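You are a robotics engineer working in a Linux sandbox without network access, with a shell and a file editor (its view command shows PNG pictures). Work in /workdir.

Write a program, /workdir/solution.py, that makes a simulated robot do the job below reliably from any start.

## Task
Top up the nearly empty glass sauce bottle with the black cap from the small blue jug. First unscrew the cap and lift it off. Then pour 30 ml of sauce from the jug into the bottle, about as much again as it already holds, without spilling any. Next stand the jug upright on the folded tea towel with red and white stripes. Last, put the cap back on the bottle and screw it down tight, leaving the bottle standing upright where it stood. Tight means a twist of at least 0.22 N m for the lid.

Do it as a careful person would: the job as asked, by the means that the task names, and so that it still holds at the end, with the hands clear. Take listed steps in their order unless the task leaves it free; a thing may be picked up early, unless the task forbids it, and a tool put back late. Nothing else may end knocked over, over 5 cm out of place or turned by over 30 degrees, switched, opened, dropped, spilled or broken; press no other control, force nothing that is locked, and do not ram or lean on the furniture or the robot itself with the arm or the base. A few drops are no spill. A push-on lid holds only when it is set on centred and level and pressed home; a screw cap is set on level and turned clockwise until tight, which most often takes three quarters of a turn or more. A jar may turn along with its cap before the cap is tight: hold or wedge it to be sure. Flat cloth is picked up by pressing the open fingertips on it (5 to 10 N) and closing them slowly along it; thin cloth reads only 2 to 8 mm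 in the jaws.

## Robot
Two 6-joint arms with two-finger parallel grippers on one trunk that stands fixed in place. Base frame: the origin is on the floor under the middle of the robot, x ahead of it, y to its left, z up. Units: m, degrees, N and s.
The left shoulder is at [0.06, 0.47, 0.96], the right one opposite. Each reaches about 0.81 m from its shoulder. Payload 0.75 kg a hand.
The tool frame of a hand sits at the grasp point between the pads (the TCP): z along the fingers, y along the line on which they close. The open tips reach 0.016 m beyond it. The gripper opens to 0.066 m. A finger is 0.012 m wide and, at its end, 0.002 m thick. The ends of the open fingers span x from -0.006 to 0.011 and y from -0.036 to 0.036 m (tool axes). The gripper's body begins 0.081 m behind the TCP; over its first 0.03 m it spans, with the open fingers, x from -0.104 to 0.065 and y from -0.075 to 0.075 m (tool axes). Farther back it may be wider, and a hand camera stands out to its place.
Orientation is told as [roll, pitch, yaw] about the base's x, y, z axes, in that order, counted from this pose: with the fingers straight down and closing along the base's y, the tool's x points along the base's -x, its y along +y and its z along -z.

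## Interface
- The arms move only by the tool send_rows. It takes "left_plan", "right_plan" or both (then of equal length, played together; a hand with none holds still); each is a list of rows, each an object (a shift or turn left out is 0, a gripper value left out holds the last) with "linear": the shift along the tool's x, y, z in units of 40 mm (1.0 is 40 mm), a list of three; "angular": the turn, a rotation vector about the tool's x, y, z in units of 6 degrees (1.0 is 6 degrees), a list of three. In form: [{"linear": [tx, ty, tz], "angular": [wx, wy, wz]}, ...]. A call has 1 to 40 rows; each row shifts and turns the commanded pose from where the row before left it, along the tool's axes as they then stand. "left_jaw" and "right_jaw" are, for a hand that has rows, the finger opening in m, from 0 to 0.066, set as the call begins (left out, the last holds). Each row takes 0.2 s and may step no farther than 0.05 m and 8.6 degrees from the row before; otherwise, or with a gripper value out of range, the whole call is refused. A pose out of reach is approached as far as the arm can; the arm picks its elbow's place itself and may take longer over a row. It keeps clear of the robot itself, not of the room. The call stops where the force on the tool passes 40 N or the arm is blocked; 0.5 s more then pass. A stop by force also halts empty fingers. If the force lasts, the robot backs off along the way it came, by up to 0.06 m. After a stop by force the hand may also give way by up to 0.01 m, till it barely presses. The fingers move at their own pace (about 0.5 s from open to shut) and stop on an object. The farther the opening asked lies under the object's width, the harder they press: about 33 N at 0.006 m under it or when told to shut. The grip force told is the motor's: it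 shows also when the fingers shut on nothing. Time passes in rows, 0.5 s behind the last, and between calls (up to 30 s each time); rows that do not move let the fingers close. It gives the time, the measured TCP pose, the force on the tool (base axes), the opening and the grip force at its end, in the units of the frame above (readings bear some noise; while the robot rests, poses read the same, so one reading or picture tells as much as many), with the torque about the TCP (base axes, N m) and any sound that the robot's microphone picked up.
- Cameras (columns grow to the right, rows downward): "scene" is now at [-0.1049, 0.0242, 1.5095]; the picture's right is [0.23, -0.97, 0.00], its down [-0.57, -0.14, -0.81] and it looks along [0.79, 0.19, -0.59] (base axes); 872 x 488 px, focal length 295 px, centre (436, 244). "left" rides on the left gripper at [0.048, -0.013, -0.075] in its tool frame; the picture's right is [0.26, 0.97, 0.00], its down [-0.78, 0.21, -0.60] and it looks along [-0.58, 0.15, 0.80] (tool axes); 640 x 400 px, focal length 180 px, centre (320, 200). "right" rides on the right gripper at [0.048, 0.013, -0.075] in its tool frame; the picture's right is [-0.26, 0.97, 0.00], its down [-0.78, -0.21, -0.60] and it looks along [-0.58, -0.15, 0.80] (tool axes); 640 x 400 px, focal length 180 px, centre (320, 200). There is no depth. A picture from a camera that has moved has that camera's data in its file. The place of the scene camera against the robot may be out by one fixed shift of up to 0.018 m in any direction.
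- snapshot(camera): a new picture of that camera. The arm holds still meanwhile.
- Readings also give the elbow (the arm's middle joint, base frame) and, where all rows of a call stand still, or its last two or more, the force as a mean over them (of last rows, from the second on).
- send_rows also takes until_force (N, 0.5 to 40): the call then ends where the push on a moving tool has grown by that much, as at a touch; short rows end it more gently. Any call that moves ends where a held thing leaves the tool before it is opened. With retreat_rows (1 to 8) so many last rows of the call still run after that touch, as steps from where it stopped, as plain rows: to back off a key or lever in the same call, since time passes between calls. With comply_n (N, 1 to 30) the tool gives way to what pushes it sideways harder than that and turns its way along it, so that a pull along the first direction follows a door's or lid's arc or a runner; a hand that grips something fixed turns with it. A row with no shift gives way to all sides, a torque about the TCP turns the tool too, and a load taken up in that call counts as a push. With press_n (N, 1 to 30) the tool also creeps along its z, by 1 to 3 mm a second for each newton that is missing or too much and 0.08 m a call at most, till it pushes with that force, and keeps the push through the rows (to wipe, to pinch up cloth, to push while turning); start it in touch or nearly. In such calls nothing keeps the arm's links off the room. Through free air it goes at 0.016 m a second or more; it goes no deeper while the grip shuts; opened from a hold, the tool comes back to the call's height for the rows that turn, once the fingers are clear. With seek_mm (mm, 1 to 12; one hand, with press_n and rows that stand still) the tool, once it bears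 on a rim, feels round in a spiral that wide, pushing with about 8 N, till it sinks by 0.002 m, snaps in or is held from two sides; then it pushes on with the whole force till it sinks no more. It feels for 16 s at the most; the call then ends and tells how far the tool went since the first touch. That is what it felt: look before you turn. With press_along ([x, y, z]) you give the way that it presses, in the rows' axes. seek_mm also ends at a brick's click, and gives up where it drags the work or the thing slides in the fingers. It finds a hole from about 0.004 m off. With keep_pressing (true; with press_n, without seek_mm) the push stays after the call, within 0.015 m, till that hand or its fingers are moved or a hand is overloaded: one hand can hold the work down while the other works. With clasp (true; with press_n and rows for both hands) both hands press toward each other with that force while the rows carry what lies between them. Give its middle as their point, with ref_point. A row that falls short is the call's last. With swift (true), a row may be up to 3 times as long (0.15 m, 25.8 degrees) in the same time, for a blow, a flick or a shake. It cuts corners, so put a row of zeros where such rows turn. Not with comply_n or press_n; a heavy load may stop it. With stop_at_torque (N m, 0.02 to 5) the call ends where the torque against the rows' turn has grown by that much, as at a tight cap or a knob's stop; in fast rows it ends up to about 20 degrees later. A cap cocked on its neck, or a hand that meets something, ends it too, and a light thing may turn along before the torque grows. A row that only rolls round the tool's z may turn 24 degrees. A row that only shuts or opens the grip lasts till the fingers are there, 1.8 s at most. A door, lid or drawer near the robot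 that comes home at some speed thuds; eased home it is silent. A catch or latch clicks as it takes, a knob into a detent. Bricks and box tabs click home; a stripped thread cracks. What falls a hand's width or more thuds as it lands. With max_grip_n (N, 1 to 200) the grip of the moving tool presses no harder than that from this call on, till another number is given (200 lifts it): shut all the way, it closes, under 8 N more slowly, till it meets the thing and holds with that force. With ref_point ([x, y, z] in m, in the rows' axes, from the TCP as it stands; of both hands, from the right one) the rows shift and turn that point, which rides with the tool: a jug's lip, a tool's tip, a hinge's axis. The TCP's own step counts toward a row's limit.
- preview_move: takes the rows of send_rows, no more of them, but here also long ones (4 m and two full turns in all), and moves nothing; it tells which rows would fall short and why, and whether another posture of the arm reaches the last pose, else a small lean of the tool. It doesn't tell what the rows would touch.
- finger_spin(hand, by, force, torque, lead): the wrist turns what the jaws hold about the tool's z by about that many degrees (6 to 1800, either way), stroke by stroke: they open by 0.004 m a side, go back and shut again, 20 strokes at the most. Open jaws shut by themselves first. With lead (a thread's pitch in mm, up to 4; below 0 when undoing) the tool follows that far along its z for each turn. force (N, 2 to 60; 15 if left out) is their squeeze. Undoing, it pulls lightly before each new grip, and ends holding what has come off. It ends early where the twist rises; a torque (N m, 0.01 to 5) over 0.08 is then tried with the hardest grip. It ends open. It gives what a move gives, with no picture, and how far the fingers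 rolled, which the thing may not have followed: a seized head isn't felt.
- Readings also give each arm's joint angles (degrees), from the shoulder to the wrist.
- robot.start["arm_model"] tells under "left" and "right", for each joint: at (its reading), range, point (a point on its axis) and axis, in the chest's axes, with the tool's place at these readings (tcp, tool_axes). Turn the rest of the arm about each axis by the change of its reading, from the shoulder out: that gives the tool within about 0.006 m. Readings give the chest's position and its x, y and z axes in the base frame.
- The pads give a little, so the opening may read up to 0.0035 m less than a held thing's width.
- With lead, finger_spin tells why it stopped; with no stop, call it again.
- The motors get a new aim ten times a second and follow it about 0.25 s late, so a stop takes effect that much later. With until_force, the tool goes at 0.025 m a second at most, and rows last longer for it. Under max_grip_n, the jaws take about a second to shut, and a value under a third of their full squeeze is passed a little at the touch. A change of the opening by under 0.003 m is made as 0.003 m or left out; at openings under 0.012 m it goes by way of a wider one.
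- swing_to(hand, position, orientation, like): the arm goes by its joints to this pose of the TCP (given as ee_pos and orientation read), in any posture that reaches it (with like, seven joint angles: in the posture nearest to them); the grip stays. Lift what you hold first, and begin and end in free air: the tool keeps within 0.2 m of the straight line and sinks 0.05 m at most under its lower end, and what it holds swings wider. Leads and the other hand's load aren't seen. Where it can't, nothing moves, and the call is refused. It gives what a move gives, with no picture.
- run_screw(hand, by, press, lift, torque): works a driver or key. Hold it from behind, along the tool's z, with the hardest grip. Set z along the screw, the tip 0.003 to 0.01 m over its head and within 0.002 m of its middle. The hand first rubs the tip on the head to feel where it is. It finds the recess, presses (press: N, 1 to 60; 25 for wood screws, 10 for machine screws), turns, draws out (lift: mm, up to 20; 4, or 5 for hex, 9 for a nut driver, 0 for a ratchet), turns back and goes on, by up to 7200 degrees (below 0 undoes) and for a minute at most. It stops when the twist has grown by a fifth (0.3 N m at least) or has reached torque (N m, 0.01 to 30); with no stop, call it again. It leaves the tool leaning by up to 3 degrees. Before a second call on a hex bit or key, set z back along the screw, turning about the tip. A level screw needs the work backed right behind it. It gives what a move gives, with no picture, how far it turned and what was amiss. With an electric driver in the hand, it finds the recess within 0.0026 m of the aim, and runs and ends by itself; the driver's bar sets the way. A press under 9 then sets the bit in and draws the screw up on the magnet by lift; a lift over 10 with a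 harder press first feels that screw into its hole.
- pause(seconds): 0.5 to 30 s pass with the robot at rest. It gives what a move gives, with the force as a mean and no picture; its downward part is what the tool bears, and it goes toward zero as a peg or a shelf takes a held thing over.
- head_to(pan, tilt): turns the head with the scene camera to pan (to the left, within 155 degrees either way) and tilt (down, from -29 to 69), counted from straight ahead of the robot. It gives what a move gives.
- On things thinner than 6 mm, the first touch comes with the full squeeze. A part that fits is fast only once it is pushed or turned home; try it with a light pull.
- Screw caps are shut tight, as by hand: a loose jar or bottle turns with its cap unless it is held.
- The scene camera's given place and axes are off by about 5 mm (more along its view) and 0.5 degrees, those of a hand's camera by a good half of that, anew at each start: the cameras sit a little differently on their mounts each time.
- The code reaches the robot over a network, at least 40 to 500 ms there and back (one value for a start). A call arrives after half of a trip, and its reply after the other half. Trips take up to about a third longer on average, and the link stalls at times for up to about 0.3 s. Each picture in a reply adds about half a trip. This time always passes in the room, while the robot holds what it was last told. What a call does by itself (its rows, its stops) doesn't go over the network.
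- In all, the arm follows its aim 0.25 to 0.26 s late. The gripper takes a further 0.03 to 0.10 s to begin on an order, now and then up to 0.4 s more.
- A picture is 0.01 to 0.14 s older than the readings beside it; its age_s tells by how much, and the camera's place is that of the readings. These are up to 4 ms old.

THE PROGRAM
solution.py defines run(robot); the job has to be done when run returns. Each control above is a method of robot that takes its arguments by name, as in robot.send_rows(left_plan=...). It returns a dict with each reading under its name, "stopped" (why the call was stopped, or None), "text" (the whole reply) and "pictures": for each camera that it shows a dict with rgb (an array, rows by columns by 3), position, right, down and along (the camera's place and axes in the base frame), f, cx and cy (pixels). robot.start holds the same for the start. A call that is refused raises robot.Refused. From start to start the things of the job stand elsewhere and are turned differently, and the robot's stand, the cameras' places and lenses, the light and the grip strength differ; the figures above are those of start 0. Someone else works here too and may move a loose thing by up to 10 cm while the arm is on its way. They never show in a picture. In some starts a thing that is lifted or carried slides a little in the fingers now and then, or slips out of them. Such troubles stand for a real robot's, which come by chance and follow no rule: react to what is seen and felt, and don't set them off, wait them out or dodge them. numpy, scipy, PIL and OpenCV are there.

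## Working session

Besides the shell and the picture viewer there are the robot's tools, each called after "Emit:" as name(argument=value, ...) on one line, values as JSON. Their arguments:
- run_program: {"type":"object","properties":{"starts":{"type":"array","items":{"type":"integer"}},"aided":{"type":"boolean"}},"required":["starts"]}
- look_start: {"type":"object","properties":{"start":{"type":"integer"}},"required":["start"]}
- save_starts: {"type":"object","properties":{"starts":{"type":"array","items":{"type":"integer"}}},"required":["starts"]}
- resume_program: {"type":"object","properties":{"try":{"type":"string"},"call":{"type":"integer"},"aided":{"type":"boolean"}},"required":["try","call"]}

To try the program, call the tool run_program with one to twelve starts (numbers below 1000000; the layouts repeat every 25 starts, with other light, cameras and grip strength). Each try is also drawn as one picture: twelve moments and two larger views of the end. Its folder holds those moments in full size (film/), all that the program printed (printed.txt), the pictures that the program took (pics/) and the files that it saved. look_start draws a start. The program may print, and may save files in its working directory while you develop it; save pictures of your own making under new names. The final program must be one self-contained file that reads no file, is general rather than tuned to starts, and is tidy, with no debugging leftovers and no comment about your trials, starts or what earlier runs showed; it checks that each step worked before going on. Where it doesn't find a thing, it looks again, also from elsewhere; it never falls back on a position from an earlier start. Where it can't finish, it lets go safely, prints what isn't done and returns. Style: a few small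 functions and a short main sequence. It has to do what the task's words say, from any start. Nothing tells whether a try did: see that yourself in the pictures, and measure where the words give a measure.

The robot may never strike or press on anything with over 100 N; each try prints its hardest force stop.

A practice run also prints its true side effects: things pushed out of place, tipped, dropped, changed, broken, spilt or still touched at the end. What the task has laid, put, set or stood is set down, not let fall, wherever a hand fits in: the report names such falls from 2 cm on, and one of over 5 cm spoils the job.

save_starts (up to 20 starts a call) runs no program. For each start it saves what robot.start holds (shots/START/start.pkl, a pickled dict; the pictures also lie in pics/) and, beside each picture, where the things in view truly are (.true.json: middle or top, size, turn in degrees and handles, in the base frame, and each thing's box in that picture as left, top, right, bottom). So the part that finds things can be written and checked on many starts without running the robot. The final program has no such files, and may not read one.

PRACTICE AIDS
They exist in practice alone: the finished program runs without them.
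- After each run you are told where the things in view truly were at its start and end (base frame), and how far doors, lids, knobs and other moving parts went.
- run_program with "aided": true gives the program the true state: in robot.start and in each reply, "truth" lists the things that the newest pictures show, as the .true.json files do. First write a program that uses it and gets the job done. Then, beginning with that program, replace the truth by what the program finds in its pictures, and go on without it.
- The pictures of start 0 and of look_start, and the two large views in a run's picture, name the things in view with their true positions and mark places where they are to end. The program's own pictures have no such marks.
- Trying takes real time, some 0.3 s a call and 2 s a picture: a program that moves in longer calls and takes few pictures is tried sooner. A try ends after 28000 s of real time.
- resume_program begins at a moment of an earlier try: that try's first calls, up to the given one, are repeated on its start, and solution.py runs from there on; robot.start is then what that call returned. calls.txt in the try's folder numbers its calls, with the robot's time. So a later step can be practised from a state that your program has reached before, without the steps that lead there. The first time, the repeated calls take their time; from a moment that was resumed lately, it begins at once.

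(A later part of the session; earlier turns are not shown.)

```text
truly, at the start (base frame, m): hot sauce bottle middle [0.604, 0.152, 0.999], turned 116.0 degrees; cream jug middle [0.534, 0.272, 0.965], turned 164.0 degrees; folded tea towel middle [0.444, -0.07, 0.923], turned -155.0 degrees; lid middle [0.604, 0.152, 1.078], turned 116.0 degrees; empty seltzer can middle [0.368, 0.55, 0.976], turned -90.0 degrees; empty seltzer can middle [0.368, 0.635, 0.976], turned -90.0 degrees; date stamp middle [0.411, 0.34, 0.954], turned -90.0 degrees; empty seltzer can middle [0.368, 0.72, 0.976], turned -90.0 degrees; can crusher ram middle [0.628, 0.6, 1.134], slid to -0.0 (shut 0.0, open 0.126); label card middle [0.571, 0.37, 0.916], turned 0.0 degrees; can crusher lever middle [0.675, 0.556, 1.301], turned to -0.0 degrees (shut 0.0, open 115.0)
truly, at the end (base frame, m): hot sauce bottle middle [0.275, 0.071, 1.13], turned 25.0 degrees; cream jug middle [0.534, 0.272, 0.965], turned 164.0 degrees; folded tea towel middle [0.444, -0.07, 0.923], turned -155.0 degrees; lid middle [0.255, 0.101, 1.201], turned -117.0 degrees; date stamp middle [0.411, 0.34, 0.954], turned -90.0 degrees; empty carton middle [0.7, 0.085, 1.032], turned -90.0 degrees; empty carton middle [0.7, -0.03, 1.032], turned -90.0 degrees
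truly, parts that move: can crusher ram slides from 0 (shut) to 126 (open) mm: -0 at the start, -0 to -0 on the way, -0 at the end; can crusher lever turns from 0 (shut) to 115 (open) degrees: -0 at the start, -0 to -0 on the way, -0 at the end; returns cupboard drawer slides from 0 (shut) to 420 (open) mm: 0 at the start, 0 to 0 on the way, 0 at the end
ch_by_body/grasp q0.34 [-3  7  0] [ 1 -2  1] 
[77] #17 screw_on/fetch_by_body/grasp q0.35 [ 0  1 -2] [ 0 -1  1] 
[81] screw_on/fetch_by_body/grasp right grip 0.0452 hot s[333  47 999]y-37.0t0 cream[534 272 965]y164.0t0 lid[ 295  474 1156]y-107.0t4
[83] #18 screw_on/fetch_by_body/lift_off/check q0.36 [ 1  1 -2] [ 0 -1  0] 
[89] #19 screw_on/seat_cap/offer/check q0.33 [ 0 -1  0] [-1 -1  0] 
[92] #20 screw_on/seat_cap q0.33 [-10  -9  17] [-1  3 -1] 
[95] #21 screw_on/seat_cap q0.30 [0 1 0] [0 1 1] 
[100] #22 screw_on/seat_cap q0.33 [1 1 0] [0 0 1] 
[106] screw_on/seat_cap {'touch': -2.4, 'rim': -1.8, 'sunk': 10.4} [] [4.2, -11.3, 13.6]
[108] screw_on/seat_cap/let_go left grip 0.0481 hot s[ 279   74 1126]y33.0t27 cream[534 272 965]y164.0t0 lid[ 258  104 1200]y166.0t27
[112] #23 screw_on/grip_cap/offer/check q0.33 [ 0 -2  1] [3 0 1] 
[113] #24 screw_on/grip_cap/approach q0.25 [-18  -6  22] [-1  1 -5] 
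[115] #25 screw_on/grip_cap q0.27 [ 1  1 -1] [0 0 1] 
[117] #26 screw_on/grip_cap q0.26 [ 1  1 -1] [0 0 0] 
[122] screw_on/grip_cap left grip 0.0284 hot s[ 277   74 1127]y33.0t27 cream[534 272 965]y164.0t0 lid[ 256  104 1201]y166.0t27
[123] #27 screw_on/grip_cap/check q0.25 [ 2  1 -1] [0 0 1] 
[125] screw_on/tighten/twist/twist/roll/send ['stopped in row 7 (left hand): the torque grew by the amount asked; the commanded pose is now the measured one']
[125] twist True 275 [0.0, 0.0, -0.4]
[126] screw_on/tighten/twist/twist/roll/send ['stopped in row 3 (left hand): the torque grew by the amount asked; the commanded pose is now the measured one']
[126] twist True 4 [-0.47, -0.3, -0.49]
Traceback (most recent call last):
numpy._core._exceptions._UFuncOutputCastingError: Cannot cast ufunc 'multiply' output from dtype('float64') to dtype('bool') with casting rule 'same_kind'
calls 126 clock 376.4 real 1027 {'snapshot': 49.2, 'send_rows': 847.1} cpu 92 MB 210 02:59:53

start 10: the program ran to its end; ended at 361 s after 117 calls; force stops 0; side effects: bottle was pushed out of place; bottle is still touched; picture: runs/031_start10/film.png
truly, at the start (base frame, m): hot sauce bottle middle [0.462, 0.099, 0.999], turned 10.0 degrees; cream jug middle [0.618, 0.07, 0.965], turned 106.0 degrees; folded tea towel middle [0.487, -0.292, 0.923], turned 123.0 degrees; lid middle [0.462, 0.099, 1.078], turned 10.0 degrees; empty seltzer can middle [0.368, 0.42, 0.976], turned -90.0 degrees; empty seltzer can middle [0.368, 0.335, 0.976], turned -90.0 degrees; empty seltzer can middle [0.368, 0.25, 0.976], turned -90.0 degrees; dirty plate middle [0.458, 0.68, 0.927], turned 180.0 degrees; can crusher ram middle [0.628, 0.3, 1.134], slid to -0.0 (shut 0.0, open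 0.126); date stamp middle [0.378, 0.151, 0.954], turned -90.0 degrees; label card middle [0.538, 0.181, 0.916], turned 0.0 degrees; empty carton middle [0.7, -0.33, 1.032], turned -90.0 degrees
truly, at the end (base frame, m): hot sauce bottle middle [0.271, 0.075, 1.132], turned 46.0 degrees; cream jug middle [0.618, 0.07, 0.965], turned 106.0 degrees; folded tea towel middle [0.487, -0.292, 0.923], turned 123.0 degrees; lid middle [0.244, 0.099, 1.203], turned -152.0 degrees; date stamp middle [0.378, 0.151, 0.954], turned -90.0 degrees; empty seltzer can middle [0.368, 0.25, 0.976], turned -90.0 degrees; empty seltzer can middle [0.368, 0.335, 0.976], turned -90.0 degrees; label card middle [0.538, 0.181, 0.916], turned 0.0 degrees; empty seltzer can middle [0.368, 0.42, 0.976], turned -90.0 degrees; can crusher ram middle [0.628, 0.3, 1.134], slid to -0.0 (shut 0.0, open 0.126); returns cupboard drawer middle [0.489, 0.02, 0.751], slid to 0.0 (shut 0.0, open 0.42)
truly, parts that move: can crusher ram slides from 0 (shut) to 126 (open) mm: -0 at the start, -0 to -0 on the way, -0 at the end; can crusher lever turns from 0 (shut) to 115 (open) degrees: -0 at the start, -0 to -0 on the way, -0 at the end; returns cupboard drawer slides from 0 (shut) to 420 (open) mm: 0 at the start, 0 to 0 on the way, 0 at the end
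h_by_body/grasp q0.27 [ 0 13 15] [ 2 -1  0] 
[72] #18 screw_on/fetch_by_body/grasp q0.28 [-4  2 -2] [1 0 4] 
[75] screw_on/fetch_by_body/grasp right grip 0.0461 hot s[ 363 -109  999]y-39.0t1 cream[618  70 965]y106.0t0 lid[ 301  472 1149]y-149.0t2
[77] #19 screw_on/fetch_by_body/lift_off/check q0.33 [ 0 -1 -3] [ 1  0 -1] 
[84] #20 screw_on/seat_cap/offer/check q0.31 [ 1 -7 -6] [ 4 -3 -1] 
[89] #21 screw_on/seat_cap q0.34 [-11   0  23] [ 0 -3  4] 
[91] #22 screw_on/seat_cap q0.34 [-2 -1 -2] [0 0 0] 
[96] #23 screw_on/seat_cap q0.34 [0 0 0] [0 0 0] 
[99] screw_on/seat_cap {'touch': -2.9, 'rim': -2.3, 'sunk': 9.1} [] [3.0, -14.9, 16.1]
[101] screw_on/seat_cap/let_go left grip 0.0484 hot s[ 275   76 1128]y52.0t26 cream[618  70 965]y106.0t0 lid[ 246   99 1202]y119.0t26
[105] #24 screw_on/grip_cap/offer/check q0.30 [ 0 -1  0] [0 3 6] 
[106] #25 screw_on/grip_cap/approach q0.27 [-15  -9   7] [1 0 2] 
[108] #26 screw_on/grip_cap q0.29 [-2  5 13] [-1 -2  3] 
[111] #27 screw_on/grip_cap q0.32 [-1  1  0] [0 0 1] 
[113] screw_on/grip_cap left grip 0.0284 hot s[ 274   76 1129]y52.0t26 cream[618  70 965]y106.0t0 lid[ 245   99 1203]y119.0t26
[114] #28 screw_on/grip_cap/check q0.31 [0 0 1] [0 0 0] 
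[116] screw_on/tighten/twist/twist/roll/send ['stopped in row 7 (left hand): the torque grew by the amount asked; the commanded pose is now the measured one']
[116] twist True 272 [-0.1, 0.03, -0.16]
[117] screw_on/tighten/twist/twist/roll/send ['stopped in row 3 (left hand): the torque grew by the amount asked; the commanded pose is now the measured one']
[117] twist True 3 [-0.41, -0.51, -0.56]
Traceback (most recent call last):
numpy._core._exceptions._UFuncOutputCastingError: Cannot cast ufunc 'multiply' output from dtype('float64') to dtype('bool') with casting rule 'same_kind'
calls 117 clock 360.7 real 1007 {'snapshot': 48.9, 'send_rows': 833.7} cpu 93 MB 210 02:58:55

start 12: the program ran to its end; ended at 388 s after 126 calls; force stops 0; side effects: bottle was pushed out of place; bottle is still touched; picture: runs/031_start12/film.png
truly, at the start (base frame, m): hot sauce bottle middle [0.402, 0.006, 0.999], turned -4.0 degrees; cream jug middle [0.482, 0.174, 0.965], turned 180.0 degrees; folded tea towel middle [0.354, -0.166, 0.923], turned -152.0 degrees; lid middle [0.402, 0.006, 1.078], turned -4.0 degrees; empty seltzer can middle [0.368, 0.435, 0.976], turned -90.0 degrees; empty seltzer can middle [0.368, 0.52, 0.976], turned -90.0 degrees; empty seltzer can middle [0.368, 0.35, 0.976], turned -90.0 degrees; date stamp middle [0.378, 0.234, 0.954], turned -90.0 degrees; can crusher ram middle [0.628, 0.4, 1.134], slid to -0.0 (shut 0.0, open 0.126); label card middle [0.538, 0.264, 0.916], turned 0.0 degrees; can crusher lever middle [0.675, 0.356, 1.301], turned to -0.0 degrees (shut 0.0, open 115.0); dirty plate middle [0.458, 0.78, 0.927], turned 180.0 degrees
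truly, at the end (base frame, m): hot sauce bottle middle [0.276, 0.083, 1.125], turned -78.0 degrees; cream jug middle [0.482, 0.174, 0.965], turned 180.0 degrees; folded tea towel middle [0.354, -0.166, 0.923], turned -153.0 degrees; lid middle [0.257, 0.114, 1.196], turned -155.0 degrees; date stamp middle [0.378, 0.234, 0.954], turned -90.0 degrees; empty seltzer can middle [0.368, 0.35, 0.976], turned -90.0 degrees; label card middle [0.538, 0.264, 0.916], turned 0.0 degrees; empty seltzer can middle [0.368, 0.435, 0.976], turned -90.0 degrees; returns cupboard drawer middle [0.489, 0.12, 0.751], slid to 0.0 (shut 0.0, open 0.42); empty carton middle [0.7, 0.0, 1.032], turned -90.0 degrees
truly, parts that move: can crusher ram slides from 0 (shut) to 126 (open) mm: -0 at the start, -0 to -0 on the way, -0 at the end; can crusher lever turns from 0 (shut) to 115 (open) degrees: -0 at the start, -0 to -0 on the way, -0 at the end; returns cupboard drawer slides from 0 (shut) to 420 (open) mm: 0 at the start, 0 to 0 on the way, 0 at the end
ch_by_body/grasp q0.31 [10 -6  3] [ 1 -1 -2] 
[76] #18 screw_on/fetch_by_body/grasp q0.27 [ 0  0 -1] [0 0 0] 
[79] screw_on/fetch_by_body/grasp right grip 0.0459 hot s[ 300 -109 1015]y-59.0t0 cream[482 174 965]y180.0t0 lid[ 300  467 1150]y-152.0t2
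[81] #19 screw_on/fetch_by_body/lift_off/check q0.28 [ 0  1 -2] [2 0 1] 
[89] #20 screw_on/seat_cap/offer/check q0.30 [ 1 -3 -1] [ 3 -1 -2] 
[92] #21 screw_on/seat_cap q0.32 [-1  6  2] [-1  0  6] 
[97] #22 screw_on/seat_cap q0.30 [ 0 -1  0] [0 0 2] 
[102] #23 screw_on/seat_cap q0.30 [0 0 0] [0 0 1] 
[107] screw_on/seat_cap {'touch': -4.0, 'rim': -3.4, 'sunk': 6.3} [] [3.2, -12.6, 16.2]
[109] screw_on/seat_cap/let_go left grip 0.0482 hot s[ 276   81 1121]y-74.0t28 cream[482 174 965]y180.0t0 lid[ 254  113 1193]y117.0t28
[113] #24 screw_on/grip_cap/offer/check q0.28 [0 0 0] [0 0 0] 
[114] #25 screw_on/grip_cap/approach q0.32 [-2  8 13] [1 0 4] 
[117] #26 screw_on/grip_cap q0.32 [-1 -4 -5] [-1 -1 -2] 
[120] #27 screw_on/grip_cap q0.29 [ 0  0 -1] [0 0 0] 
[122] screw_on/grip_cap left grip 0.0286 hot s[ 277   81 1122]y-74.0t28 cream[482 174 965]y180.0t0 lid[ 255  113 1195]y117.0t28
[123] #28 screw_on/grip_cap/check q0.31 [ 0 -1 -1] [ 0  0 -1] 
[125] screw_on/tighten/twist/twist/roll/send ['stopped in row 7 (left hand): the torque grew by the amount asked; the commanded pose is now the measured one']
[125] twist True 273 [-0.12, -0.12, -0.34]
[126] screw_on/tighten/twist/twist/roll/send ['stopped in row 3 (left hand): the torque grew by the amount asked; the commanded pose is now the measured one']
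[126] twist True 4 [0.03, -0.45, -0.33]
Traceback (most recent call last):
numpy._core._exceptions._UFuncOutputCastingError: Cannot cast ufunc 'multiply' output from dtype('float64') to dtype('bool') with casting rule 'same_kind'
calls 126 clock 388.4 real 1152 {'snapshot': 56.5, 'send_rows': 969.0} cpu 90 MB 210 02:57:52

start 14: the program ran to its end; ended at 390 s after 127 calls; force stops 0; side effects: bottle was pushed out of place; bottle is still touched; picture: runs/031_start14/film.png
truly, at the start (base frame, m): hot sauce bottle middle [0.421, 0.061, 0.999], turned -27.0 degrees; cream jug middle [0.572, 0.136, 0.965], turned -166.0 degrees; folded tea towel middle [0.515, -0.14, 0.923], turned 0.0 degrees; lid middle [0.421, 0.061, 1.078], turned -27.0 degrees; empty seltzer can middle [0.368, 0.435, 0.976], turned -90.0 degrees; empty seltzer can middle [0.368, 0.52, 0.976], turned -90.0 degrees; empty seltzer can middle [0.368, 0.35, 0.976], turned -90.0 degrees; can crusher ram middle [0.628, 0.4, 1.134], slid to -0.0 (shut 0.0, open 0.126); date stamp middle [0.378, 0.213, 0.954], turned -90.0 degrees; label card middle [0.538, 0.243, 0.916], turned 0.0 degrees; can crusher lever middle [0.675, 0.356, 1.301], turned to -0.0 degrees (shut 0.0, open 115.0); dirty plate middle [0.458, 0.78, 0.927], turned 180.0 degrees
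truly, at the end (base frame, m): hot sauce bottle middle [0.297, 0.046, 1.089], turned 58.0 degrees; cream jug middle [0.572, 0.136, 0.965], turned -166.0 degrees; folded tea towel middle [0.515, -0.14, 0.923], turned 0.0 degrees; lid middle [0.278, 0.079, 1.162], turned 83.0 degrees; date stamp middle [0.378, 0.213, 0.954], turned -90.0 degrees; empty seltzer can middle [0.368, 0.35, 0.976], turned -90.0 degrees; label card middle [0.538, 0.243, 0.916], turned 0.0 degrees; empty seltzer can middle [0.368, 0.435, 0.976], turned -90.0 degrees; returns cupboard drawer middle [0.489, 0.12, 0.751], slid to 0.0 (shut 0.0, open 0.42); empty carton middle [0.7, 0.0, 1.032], turned -90.0 degrees
truly, parts that move: can crusher ram slides from 0 (shut) to 126 (open) mm: -0 at the start, -0 to -0 on the way, -0 at the end; can crusher lever turns from 0 (shut) to 115 (open) degrees: -0 at the start, -0 to -0 on the way, -0 at the end; returns cupboard drawer slides from 0 (shut) to 420 (open) mm: 0 at the start, 0 to 0 on the way, 0 at the end
on/fetch_by_body/grasp q0.29 [ 0 -2 -2] [ 0 -1  1] 
[85] screw_on/fetch_by_body/grasp right grip 0.0461 hot s[ 373  -74 1000]y-46.0t2 cream[572 136 965]y-166.0t0 lid[ 300  469 1152]y173.0t3
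[87] #18 screw_on/fetch_by_body/lift_off/check q0.13 [ 2  5 -5] [5 5 3] 
[93] #19 screw_on/seat_cap/offer/check q0.14 [-7  6  9] [ 4 -3 -2] 
[96] #20 screw_on/seat_cap q0.31 [  7 -18 -29] [ 2  3 -3] 
[98] #21 screw_on/seat_cap q0.36 [ 2 -4 -2] [0 0 0] 
[100] #22 screw_on/seat_cap q0.37 [2 0 0] [0 0 0] 
[106] screw_on/seat_cap {'touch': -5.1, 'rim': -5.2, 'sunk': 9.3} [] [6.5, -14.3, 11.8]
[108] screw_on/seat_cap/let_go left grip 0.0485 hot s[ 295   47 1087]y56.0t27 cream[572 136 965]y-166.0t0 lid[ 277   80 1160]y83.0t27
[112] #23 screw_on/grip_cap/offer/check q0.17 [-1  6 -8] [-1 -2 -4] 
[113] #24 screw_on/grip_cap/approach q0.25 [  6 -20 -22] [ 4  3 -1] 
[116] #25 screw_on/grip_cap q0.30 [ 5 -5 -7] [ 0  0 -2] 
[118] #26 screw_on/grip_cap q0.27 [ 1  0 -1] [0 0 0] 
[123] screw_on/grip_cap left grip 0.0286 hot s[ 296   47 1087]y57.0t27 cream[572 136 965]y-166.0t0 lid[ 277   79 1161]y83.0t27
[124] #27 screw_on/grip_cap/check q0.25 [ 0 -1 -1] [ 0 -1  0] 
[125] screw_on/tighten/twist/twist/roll/send ['stopped in row 14 (left hand): the torque grew by the amount asked; the commanded pose is now the measured one']
[125] twist True 67 [-0.26, -0.04, -0.08]
[126] screw_on/tighten/twist/twist/roll/send ['stopped in row 3 (left hand): the torque grew by the amount asked; the commanded pose is now the measured one']
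[126] twist True 2 [-0.29, -0.11, -0.06]
[127] twist False -69 [-0.06, -0.05, -0.06]
Traceback (most recent call last):
numpy._core._exceptions._UFuncOutputCastingError: Cannot cast ufunc 'multiply' output from dtype('float64') to dtype('bool') with casting rule 'same_kind'
calls 127 clock 389.9 real 1113 {'snapshot': 59.0, 'send_rows': 896.5} cpu 90 MB 210 02:58:52

start 16: the program ran to its end; ended at 378 s after 118 calls; force stops 0; side effects: bottle was pushed out of place; bottle is still touched; picture: runs/031_start16/film.png
truly, at the start (base frame, m): hot sauce bottle middle [0.602, 0.052, 0.999], turned 175.0 degrees; cream jug middle [0.48, 0.193, 0.965], turned 105.0 degrees; folded tea towel middle [0.395, -0.091, 0.923], turned -84.0 degrees; lid middle [0.602, 0.052, 1.078], turned 175.0 degrees; empty seltzer can middle [0.368, 0.55, 0.976], turned -90.0 degrees; empty seltzer can middle [0.368, 0.635, 0.976], turned -90.0 degrees; date stamp middle [0.378, 0.3, 0.954], turned -90.0 degrees; empty seltzer can middle [0.368, 0.72, 0.976], turned -90.0 degrees; can crusher ram middle [0.628, 0.6, 1.134], slid to -0.0 (shut 0.0, open 0.126); label card middle [0.538, 0.33, 0.916], turned 0.0 degrees; can crusher lever middle [0.675, 0.556, 1.301], turned to -0.0 degrees (shut 0.0, open 115.0)
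truly, at the end (base frame, m): hot sauce bottle middle [0.275, 0.071, 1.135], turned 128.0 degrees; cream jug middle [0.48, 0.193, 0.965], turned 105.0 degrees; folded tea towel middle [0.395, -0.091, 0.923], turned -84.0 degrees; lid middle [0.258, 0.103, 1.206], turned -21.0 degrees; date stamp middle [0.378, 0.3, 0.954], turned -90.0 degrees; label card middle [0.538, 0.33, 0.916], turned 0.0 degrees; empty carton middle [0.7, 0.085, 1.032], turned -90.0 degrees
truly, parts that move: can crusher ram slides from 0 (shut) to 126 (open) mm: -0 at the start, -0 to -0 on the way, -0 at the end; can crusher lever turns from 0 (shut) to 115 (open) degrees: -0 at the start, -0 to -0 on the way, -0 at the end; returns cupboard drawer slides from 0 (shut) to 420 (open) mm: 0 at the start, 0 to 0 on the way, 0 at the end
h_by_body/grasp q0.33 [-13  10   7] [ 1 -2 -2] 
[77] #17 screw_on/fetch_by_body/grasp q0.29 [-1  0 -1] [0 0 0] 
[80] screw_on/fetch_by_body/grasp right grip 0.0455 hot s[341  45 999]y37.0t1 cream[480 193 965]y105.0t0 lid[ 295  470 1152]y-30.0t1
[82] #18 screw_on/fetch_by_body/lift_off/check q0.35 [ 0 -1 -3] [ 0 -1 -3] 
[89] #19 screw_on/seat_cap/offer/check q0.30 [ -1 -10   3] [-1  0  1] 
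[92] #20 screw_on/seat_cap q0.36 [-2  0 17] [2 0 3] 
[94] #21 screw_on/seat_cap q0.36 [-2 -1  0] [0 0 0] 
[96] #22 screw_on/seat_cap q0.35 [0 0 0] [0 0 0] 
[100] screw_on/seat_cap {'touch': -7.0, 'rim': -6.9, 'sunk': 10.4} [] [5.8, -17.5, 16.5]
[102] screw_on/seat_cap/let_go left grip 0.0482 hot s[ 277   71 1132]y127.0t27 cream[480 193 965]y105.0t0 lid[ 257  102 1206]y-119.0t27
[106] #23 screw_on/grip_cap/offer/check q0.29 [ 0 -1  0] [0 0 1] 
[107] #24 screw_on/grip_cap/approach q0.33 [-5 -7 14] [2 1 1] 
[110] #25 screw_on/grip_cap q0.26 [ 0 -1  2] [-1 -1  0] 
[112] #26 screw_on/grip_cap q0.26 [ 0  0 -1] [ 0  0 -1] 
[114] screw_on/grip_cap left grip 0.0286 hot s[ 277   71 1133]y127.0t26 cream[480 193 965]y105.0t0 lid[ 258  102 1207]y-119.0t26
[115] #27 screw_on/grip_cap/check q0.27 [0 1 0] [1 0 0] 
[117] screw_on/tighten/twist/twist/roll/send ['stopped in row 7 (left hand): the torque grew by the amount asked; the commanded pose is now the measured one']
[117] twist True 272 [-0.24, -0.29, 0.0]
[118] screw_on/tighten/twist/twist/roll/send ['stopped in row 3 (left hand): the torque grew by the amount asked; the commanded pose is now the measured one']
[118] twist True 3 [0.36, -0.32, -0.33]
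Traceback (most recent call last):
numpy._core._exceptions._UFuncOutputCastingError: Cannot cast ufunc 'multiply' output from dtype('float64') to dtype('bool') with casting rule 'same_kind'
calls 118 clock 378.4 real 1055 {'snapshot': 53.4, 'send_rows': 866.2} cpu 91 MB 210 02:59:48

start 17: the program ran to its end; ended at 505 s after 160 calls; force stops 0; side effects: bottle was pushed out of place; bottle is still touched; picture: runs/031_start17/film.png
truly, at the start (base frame, m): hot sauce bottle middle [0.417, -0.056, 0.999], turned 61.0 degrees; cream jug middle [0.482, 0.088, 0.965], turned 180.0 degrees; folded tea towel middle [0.48, -0.192, 0.923], turned -90.0 degrees; lid middle [0.417, -0.056, 1.078], turned 61.0 degrees; empty seltzer can middle [0.368, 0.45, 0.976], turned -90.0 degrees; empty seltzer can middle [0.368, 0.535, 0.976], turned -90.0 degrees; empty seltzer can middle [0.368, 0.62, 0.976], turned -90.0 degrees; can crusher ram middle [0.628, 0.5, 1.134], slid to -0.0 (shut 0.0, open 0.126); date stamp middle [0.378, 0.148, 0.954], turned -90.0 degrees; can crusher lever middle [0.675, 0.456, 1.301], turned to -0.0 degrees (shut 0.0, open 115.0); label card middle [0.538, 0.178, 0.916], turned 0.0 degrees
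truly, at the end (base frame, m): hot sauce bottle middle [0.282, 0.075, 1.114], turned 45.0 degrees; cream jug middle [0.482, 0.088, 0.965], turned 180.0 degrees; folded tea towel middle [0.48, -0.192, 0.923], turned -90.0 degrees; lid middle [0.262, 0.104, 1.185], turned -135.0 degrees; date stamp middle [0.378, 0.148, 0.954], turned -90.0 degrees; label card middle [0.538, 0.178, 0.916], turned 0.0 degrees; empty seltzer can middle [0.368, 0.45, 0.976], turned -90.0 degrees; empty carton middle [0.7, 0.1, 1.032], turned -90.0 degrees; empty carton middle [0.7, -0.015, 1.032], turned -90.0 degrees; returns cupboard drawer middle [0.489, 0.22, 0.751], slid to 0.0 (shut 0.0, open 0.42)
truly, parts that move: can crusher ram slides from 0 (shut) to 126 (open) mm: -0 at the start, -0 to -0 on the way, -0 at the end; can crusher lever turns from 0 (shut) to 115 (open) degrees: -0 at the start, -0 to -0 on the way, -0 at the end; returns cupboard drawer slides from 0 (shut) to 420 (open) mm: 0 at the start, 0 to 0 on the way, 0 at the end
 #26 screw_on/seat_cap q0.40 [0 0 0] [0 0 0] 
[125] withdraw {'touch': -3.9, 'rim': -1.1, 'sunk': 4.2} capped False turned 0 hot s[ 281   74 1112]y45.0t29 cream[482  88 965]y180.0t0 lid[ 239  136 1234]y135.0t28
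Trying to put the cap back on and screw it tight: the cap did not go onto the neck.
==  screw_on at call 125
[126] #27 screw_on/seat_cap/offer/check q0.29 [0 0 0] [2 0 0] 
[128] #28 screw_on/seat_cap q0.36 [10  0 -6] [-1  1  5] 
[133] #29 screw_on/seat_cap q0.40 [ 0 -1  1] [0 0 0] 
[135] #30 screw_on/seat_cap q0.39 [0 0 0] [0 0 0] 
[141] screw_on/seat_cap {'touch': -2.4, 'rim': -0.2, 'sunk': 5.9} [] [3.9, -14.2, 17.1]
[143] screw_on/seat_cap/let_go left grip 0.0484 hot s[ 282   73 1111]y45.0t27 cream[482  88 965]y180.0t0 lid[ 261  105 1184]y135.0t27
[147] #31 screw_on/grip_cap/offer/check q0.28 [ 0 -1  0] [3 0 1] 
[148] #32 screw_on/grip_cap/approach q0.30 [14  1  5] [-1 -1  3] 
[150] #33 screw_on/grip_cap q0.31 [-2 -3  2] [0 0 1] 
[153] #34 screw_on/grip_cap q0.30 [-1 -1 -1] [0 0 1] 
[156] screw_on/grip_cap left grip 0.0285 hot s[ 283   73 1113]y45.0t27 cream[482  88 965]y180.0t0 lid[ 263  105 1186]y135.0t27
[157] #35 screw_on/grip_cap/check q0.29 [ 0 -1 -1] [-1  0 -1] 
[159] screw_on/tighten/twist/twist/roll/send ['stopped in row 7 (left hand): the torque grew by the amount asked; the commanded pose is now the measured one']
[159] twist True 271 [-0.13, -0.33, -0.31]
[160] screw_on/tighten/twist/twist/roll/send ['stopped in row 3 (left hand): the torque grew by the amount asked; the commanded pose is now the measured one']
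[160] twist True 3 [-0.31, -0.32, -0.48]
Traceback (most recent call last):
numpy._core._exceptions._UFuncOutputCastingError: Cannot cast ufunc 'multiply' output from dtype('float64') to dtype('bool') with casting rule 'same_kind'
calls 160 clock 505.3 real 1492 {'snapshot': 83.4, 'send_rows': 1263.3} cpu 101 MB 206 02:57:53

start 18: the program ran to its end; ended at 446 s after 156 calls; force stops 0; side effects: bottle was pushed out of place; bottle is still touched; picture: runs/031_start18/film.png
truly, at the start (base frame, m): hot sauce bottle middle [0.532, -0.046, 0.999], turned -28.0 degrees; cream jug middle [0.571, 0.088, 0.965], turned 173.0 degrees; folded tea towel middle [0.463, -0.252, 0.923], turned 129.0 degrees; lid middle [0.532, -0.046, 1.078], turned -28.0 degrees; empty seltzer can middle [0.368, 0.435, 0.976], turned -90.0 degrees; empty seltzer can middle [0.368, 0.52, 0.976], turned -90.0 degrees; empty seltzer can middle [0.368, 0.35, 0.976], turned -90.0 degrees; can crusher ram middle [0.628, 0.4, 1.134], slid to -0.0 (shut 0.0, open 0.126); date stamp middle [0.415, 0.14, 0.954], turned -90.0 degrees; can crusher lever middle [0.675, 0.356, 1.301], turned to -0.0 degrees (shut 0.0, open 115.0); dirty plate middle [0.458, 0.78, 0.927], turned 180.0 degrees
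truly, at the end (base frame, m): hot sauce bottle middle [0.282, 0.066, 1.125], turned 51.0 degrees; cream jug middle [0.571, 0.088, 0.965], turned 173.0 degrees; folded tea towel middle [0.463, -0.252, 0.923], turned 129.0 degrees; lid middle [0.265, 0.098, 1.196], turned -160.0 degrees; date stamp middle [0.415, 0.14, 0.954], turned -90.0 degrees; empty seltzer can middle [0.368, 0.35, 0.976], turned -90.0 degrees; label card middle [0.575, 0.17, 0.916], turned 0.0 degrees; empty seltzer can middle [0.368, 0.435, 0.976], turned -90.0 degrees; returns cupboard drawer middle [0.489, 0.12, 0.751], slid to 0.0 (shut 0.0, open 0.42); empty carton middle [0.7, 0.0, 1.032], turned -90.0 degrees
truly, parts that move: can crusher ram slides from 0 (shut) to 126 (open) mm: -0 at the start, -0 to -0 on the way, -0 at the end; can crusher lever turns from 0 (shut) to 115 (open) degrees: -0 at the start, -0 to -0 on the way, -0 at the end; returns cupboard drawer slides from 0 (shut) to 420 (open) mm: 0 at the start, 0 to 0 on the way, 0 at the end
26 screw_on/seat_cap q0.32 [ 0 -1  1] [0 0 0] 
[122] withdraw {'touch': -3.2, 'rim': -2.5, 'sunk': 4.3} capped False turned 0 hot s[ 284   68 1122]y58.0t27 cream[571  88 965]y173.0t0 lid[ 250  124 1250]y115.0t27
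Trying to put the cap back on and screw it tight: the cap did not go onto the neck.
==  screw_on at call 122
[123] #27 screw_on/seat_cap/offer/check q0.27 [-1 -3  1] [1 2 2] 
[126] #28 screw_on/seat_cap q0.33 [ 8 -1 -3] [4 3 3] 
[128] #29 screw_on/seat_cap q0.32 [ 1 -1  1] [0 0 1] 
[132] #30 screw_on/seat_cap q0.32 [ 0 -1  1] [0 0 0] 
[136] screw_on/seat_cap {'touch': -4.2, 'rim': -3.1, 'sunk': 5.1} [] [6.5, -17.0, 18.6]
[138] screw_on/seat_cap/let_go left grip 0.0482 hot s[ 285   67 1121]y58.0t27 cream[571  88 965]y173.0t0 lid[ 267   99 1195]y115.0t27
[142] #31 screw_on/grip_cap/offer/check q0.27 [ 0 -3  1] [5 1 2] 
[143] #32 screw_on/grip_cap/approach q0.25 [12 -5  8] [4 2 1] 
[146] #33 screw_on/grip_cap q0.25 [ 0 -3 -3] [0 0 3] 
[149] #34 screw_on/grip_cap q0.25 [-2 -1 -1] [0 0 2] 
[152] screw_on/grip_cap left grip 0.0284 hot s[ 285   67 1122]y58.0t26 cream[571  88 965]y173.0t0 lid[ 267   98 1196]y115.0t26
[153] #35 screw_on/grip_cap/check q0.26 [-1 -2  2] [-2  1  1] 
[155] screw_on/tighten/twist/twist/roll/send ['stopped in row 7 (left hand): the torque grew by the amount asked; the commanded pose is now the measured one']
[155] twist True 272 [-0.26, -0.28, -0.45]
[156] screw_on/tighten/twist/twist/roll/send ['stopped in row 3 (left hand): the torque grew by the amount asked; the commanded pose is now the measured one']
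[156] twist True 4 [0.37, -0.03, -0.39]
Traceback (most recent call last):
numpy._core._exceptions._UFuncOutputCastingError: Cannot cast ufunc 'multiply' output from dtype('float64') to dtype('bool') with casting rule 'same_kind'
calls 156 clock 445.7 real 1307 {'snapshot': 60.5, 'send_rows': 1119.5} cpu 101 MB 213 02:57:52

start 21: the program ran to its end; ended at 400 s after 131 calls; force stops 0; side effects: bottle was pushed out of place; bottle is still touched; picture: runs/031_start21/film.png
truly, at the start (base frame, m): hot sauce bottle middle [0.659, 0.287, 0.999], turned 18.0 degrees; cream jug middle [0.533, 0.287, 0.965], turned 148.0 degrees; folded tea towel middle [0.426, 0.033, 0.923], turned -108.0 degrees; lid middle [0.659, 0.287, 1.078], turned 18.0 degrees; empty seltzer can middle [0.418, 0.5, 0.976], turned -90.0 degrees; empty seltzer can middle [0.418, 0.585, 0.976], turned -90.0 degrees; date stamp middle [0.428, 0.411, 0.954], turned -90.0 degrees; empty seltzer can middle [0.418, 0.67, 0.976], turned -90.0 degrees; label card middle [0.588, 0.441, 0.916], turned 0.0 degrees; can crusher ram middle [0.678, 0.55, 1.134], slid to -0.0 (shut 0.0, open 0.126); can crusher lever middle [0.725, 0.506, 1.301], turned to -0.0 degrees (shut 0.0, open 115.0)
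truly, at the end (base frame, m): hot sauce bottle middle [0.273, 0.082, 1.128], turned 11.0 degrees; cream jug middle [0.533, 0.287, 0.965], turned 148.0 degrees; folded tea towel middle [0.426, 0.033, 0.923], turned -108.0 degrees; lid middle [0.25, 0.113, 1.197], turned -145.0 degrees; date stamp middle [0.428, 0.411, 0.954], turned -90.0 degrees
truly, parts that move: can crusher ram slides from 0 (shut) to 126 (open) mm: -0 at the start, -0 to -0 on the way, -0 at the end; can crusher lever turns from 0 (shut) to 115 (open) degrees: -0 at the start, -0 to -0 on the way, -0 at the end; returns cupboard drawer slides from 0 (shut) to 420 (open) mm: 0 at the start, 0 to 0 on the way, 0 at the end
ew_on/fetch_by_body/grasp q0.31 [  7 -12   5] [3 0 2] 
[76] #17 screw_on/fetch_by_body/grasp q0.27 [ 0  0 -1] [0 0 1] 
[79] screw_on/fetch_by_body/grasp right grip 0.0462 hot s[ 419 -118  999]y7.0t0 cream[533 287 965]y148.0t0 lid[ 296  475 1153]y-144.0t6
[81] #18 screw_on/fetch_by_body/lift_off/check q0.29 [ 0  1 -2] [1 0 0] 
[89] #19 screw_on/seat_cap/offer/check q0.32 [0 0 0] [0 0 0] 
[92] #20 screw_on/seat_cap q0.32 [-11   5   2] [-1  0 -2] 
[97] #21 screw_on/seat_cap q0.31 [ 1 -1 -1] [0 0 0] 
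[102] #22 screw_on/seat_cap q0.31 [1 0 0] [0 0 0] 
[108] screw_on/seat_cap {'touch': -1.7, 'rim': -0.7, 'sunk': 10.1} [] [4.6, -14.4, 13.8]
[110] screw_on/seat_cap/let_go left grip 0.0483 hot s[ 274   81 1125]y11.0t29 cream[533 287 965]y148.0t0 lid[ 250  113 1197]y125.0t29
[114] #23 screw_on/grip_cap/offer/check q0.31 [ 0 -1  0] [3 0 1] 
[115] #24 screw_on/grip_cap/approach q0.26 [-20   9   1] [ 0  1 -2] 
[120] #25 screw_on/grip_cap q0.28 [ 2 -1  0] [0 1 0] 
[123] #26 screw_on/grip_cap q0.29 [2 0 0] [0 0 0] 
[127] screw_on/grip_cap left grip 0.0283 hot s[ 274   81 1126]y11.0t29 cream[533 287 965]y148.0t0 lid[ 249  112 1198]y125.0t29
[128] #27 screw_on/grip_cap/check q0.28 [1 0 1] [0 1 1] 
[130] screw_on/tighten/twist/twist/roll/send ['stopped in row 7 (left hand): the torque grew by the amount asked; the commanded pose is now the measured one']
[130] twist True 273 [-0.18, -0.32, -0.07]
[131] screw_on/tighten/twist/twist/roll/send ['stopped in row 3 (left hand): the torque grew by the amount asked; the commanded pose is now the measured one']
[131] twist True 3 [-0.1, -0.47, -0.39]
Traceback (most recent call last):
numpy._core._exceptions._UFuncOutputCastingError: Cannot cast ufunc 'multiply' output from dtype('float64') to dtype('bool') with casting rule 'same_kind'
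calls 131 clock 399.7 real 1088 {'snapshot': 56.1, 'send_rows': 896.5} cpu 92 MB 209 02:59:52

start 24: the program ran to its end; ended at 432 s after 134 calls; force stops 0; side effects: bottle was pushed out of place; bottle is still touched; picture: runs/031_start24/film.png
truly, at the start (base frame, m): hot sauce bottle middle [0.46, 0.027, 0.999], turned -148.0 degrees; cream jug middle [0.482, 0.135, 0.965], turned -180.0 degrees; folded tea towel middle [0.356, -0.157, 0.923], turned 66.0 degrees; lid middle [0.46, 0.027, 1.078], turned -148.0 degrees; empty seltzer can middle [0.368, 0.435, 0.976], turned -90.0 degrees; empty seltzer can middle [0.368, 0.52, 0.976], turned -90.0 degrees; empty seltzer can middle [0.368, 0.35, 0.976], turned -90.0 degrees; can crusher ram middle [0.628, 0.4, 1.134], slid to -0.0 (shut 0.0, open 0.126); date stamp middle [0.378, 0.195, 0.954], turned -90.0 degrees; can crusher lever middle [0.675, 0.356, 1.301], turned to -0.0 degrees (shut 0.0, open 115.0); label card middle [0.538, 0.225, 0.916], turned 0.0 degrees; dirty plate middle [0.458, 0.78, 0.927], turned 180.0 degrees
truly, at the end (base frame, m): hot sauce bottle middle [0.277, 0.076, 1.13], turned 97.0 degrees; cream jug middle [0.482, 0.135, 0.965], turned -180.0 degrees; folded tea towel middle [0.356, -0.157, 0.923], turned 66.0 degrees; lid middle [0.256, 0.101, 1.203], turned 1.0 degrees; date stamp middle [0.378, 0.195, 0.954], turned -90.0 degrees; empty seltzer can middle [0.368, 0.35, 0.976], turned -90.0 degrees; label card middle [0.538, 0.225, 0.916], turned 0.0 degrees; empty seltzer can middle [0.368, 0.435, 0.976], turned -90.0 degrees; returns cupboard drawer middle [0.489, 0.12, 0.751], slid to 0.0 (shut 0.0, open 0.42); empty carton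 middle [0.7, 0.0, 1.032], turned -90.0 degrees
truly, parts that move: can crusher ram slides from 0 (shut) to 126 (open) mm: -0 at the start, -0 to -0 on the way, -0 at the end; can crusher lever turns from 0 (shut) to 115 (open) degrees: -0 at the start, -0 to -0 on the way, -0 at the end; returns cupboard drawer slides from 0 (shut) to 420 (open) mm: 0 at the start, 0 to 0 on the way, 0 at the end

[90] #23 screw_on/seat_cap q0.33 [0 0 0] [0 0 0] 
[98] withdraw {'touch': -7.6, 'rim': -5.3, 'sunk': -1.3} capped False turned 0 hot s[ 278   75 1127]y97.0t23 cream[482 135 965]y-180.0t0 lid[ 239  132 1255]y-101.0t34
Trying to put the cap back on and screw it tight: the cap did not go onto the neck.
==  screw_on at call 98
[99] #24 screw_on/seat_cap/offer/check q0.28 [-1 -2  2] [4 1 0] 
[101] #25 screw_on/seat_cap q0.31 [-2  4 13] [4 2 5] 
[106] #26 screw_on/seat_cap q0.27 [ 0 -1  1] [0 0 1] 
[108] #27 screw_on/seat_cap q0.27 [0 0 0] [0 0 0] 
[114] screw_on/seat_cap {'touch': -2.4, 'rim': -2.6, 'sunk': 5.4} [] [3.9, -13.0, 16.0]
[116] screw_on/seat_cap/let_go left grip 0.0485 hot s[ 277   75 1128]y98.0t23 cream[482 135 965]y-180.0t0 lid[ 256   99 1204]y-96.0t23
[120] #28 screw_on/grip_cap/offer/check q0.28 [ 1  0 -2] [2 0 3] 
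[121] #29 screw_on/grip_cap/approach q0.24 [-1 -2 16] [3 1 3] 
[126] #30 screw_on/grip_cap q0.26 [ 0 -1 -5] [-1 -1  1] 
[128] #31 screw_on/grip_cap q0.27 [0 0 0] [0 0 0] 
[130] screw_on/grip_cap left grip 0.0285 hot s[ 278   75 1129]y98.0t23 cream[482 135 965]y-180.0t0 lid[ 256   99 1204]y-96.0t23
[131] #32 screw_on/grip_cap/check q0.21 [-1  0  1] [ 0  0 -1] 
[133] screw_on/tighten/twist/twist/roll/send ['stopped in row 8 (left hand): the torque grew by the amount asked; the commanded pose is now the measured one']
[133] twist True 273 [0.02, -0.3, -0.04]
[134] screw_on/tighten/twist/twist/roll/send ['stopped in row 3 (left hand): the torque grew by the amount asked; the commanded pose is now the measured one']
[134] twist True 4 [0.29, -0.12, -0.44]
Traceback (most recent call last):
numpy._core._exceptions._UFuncOutputCastingError: Cannot cast ufunc 'multiply' output from dtype('float64') to dtype('bool') with casting rule 'same_kind'
calls 134 clock 431.9 real 1225 {'snapshot': 62.7, 'send_rows': 998.4} cpu 105 MB 208 02:58:55
```

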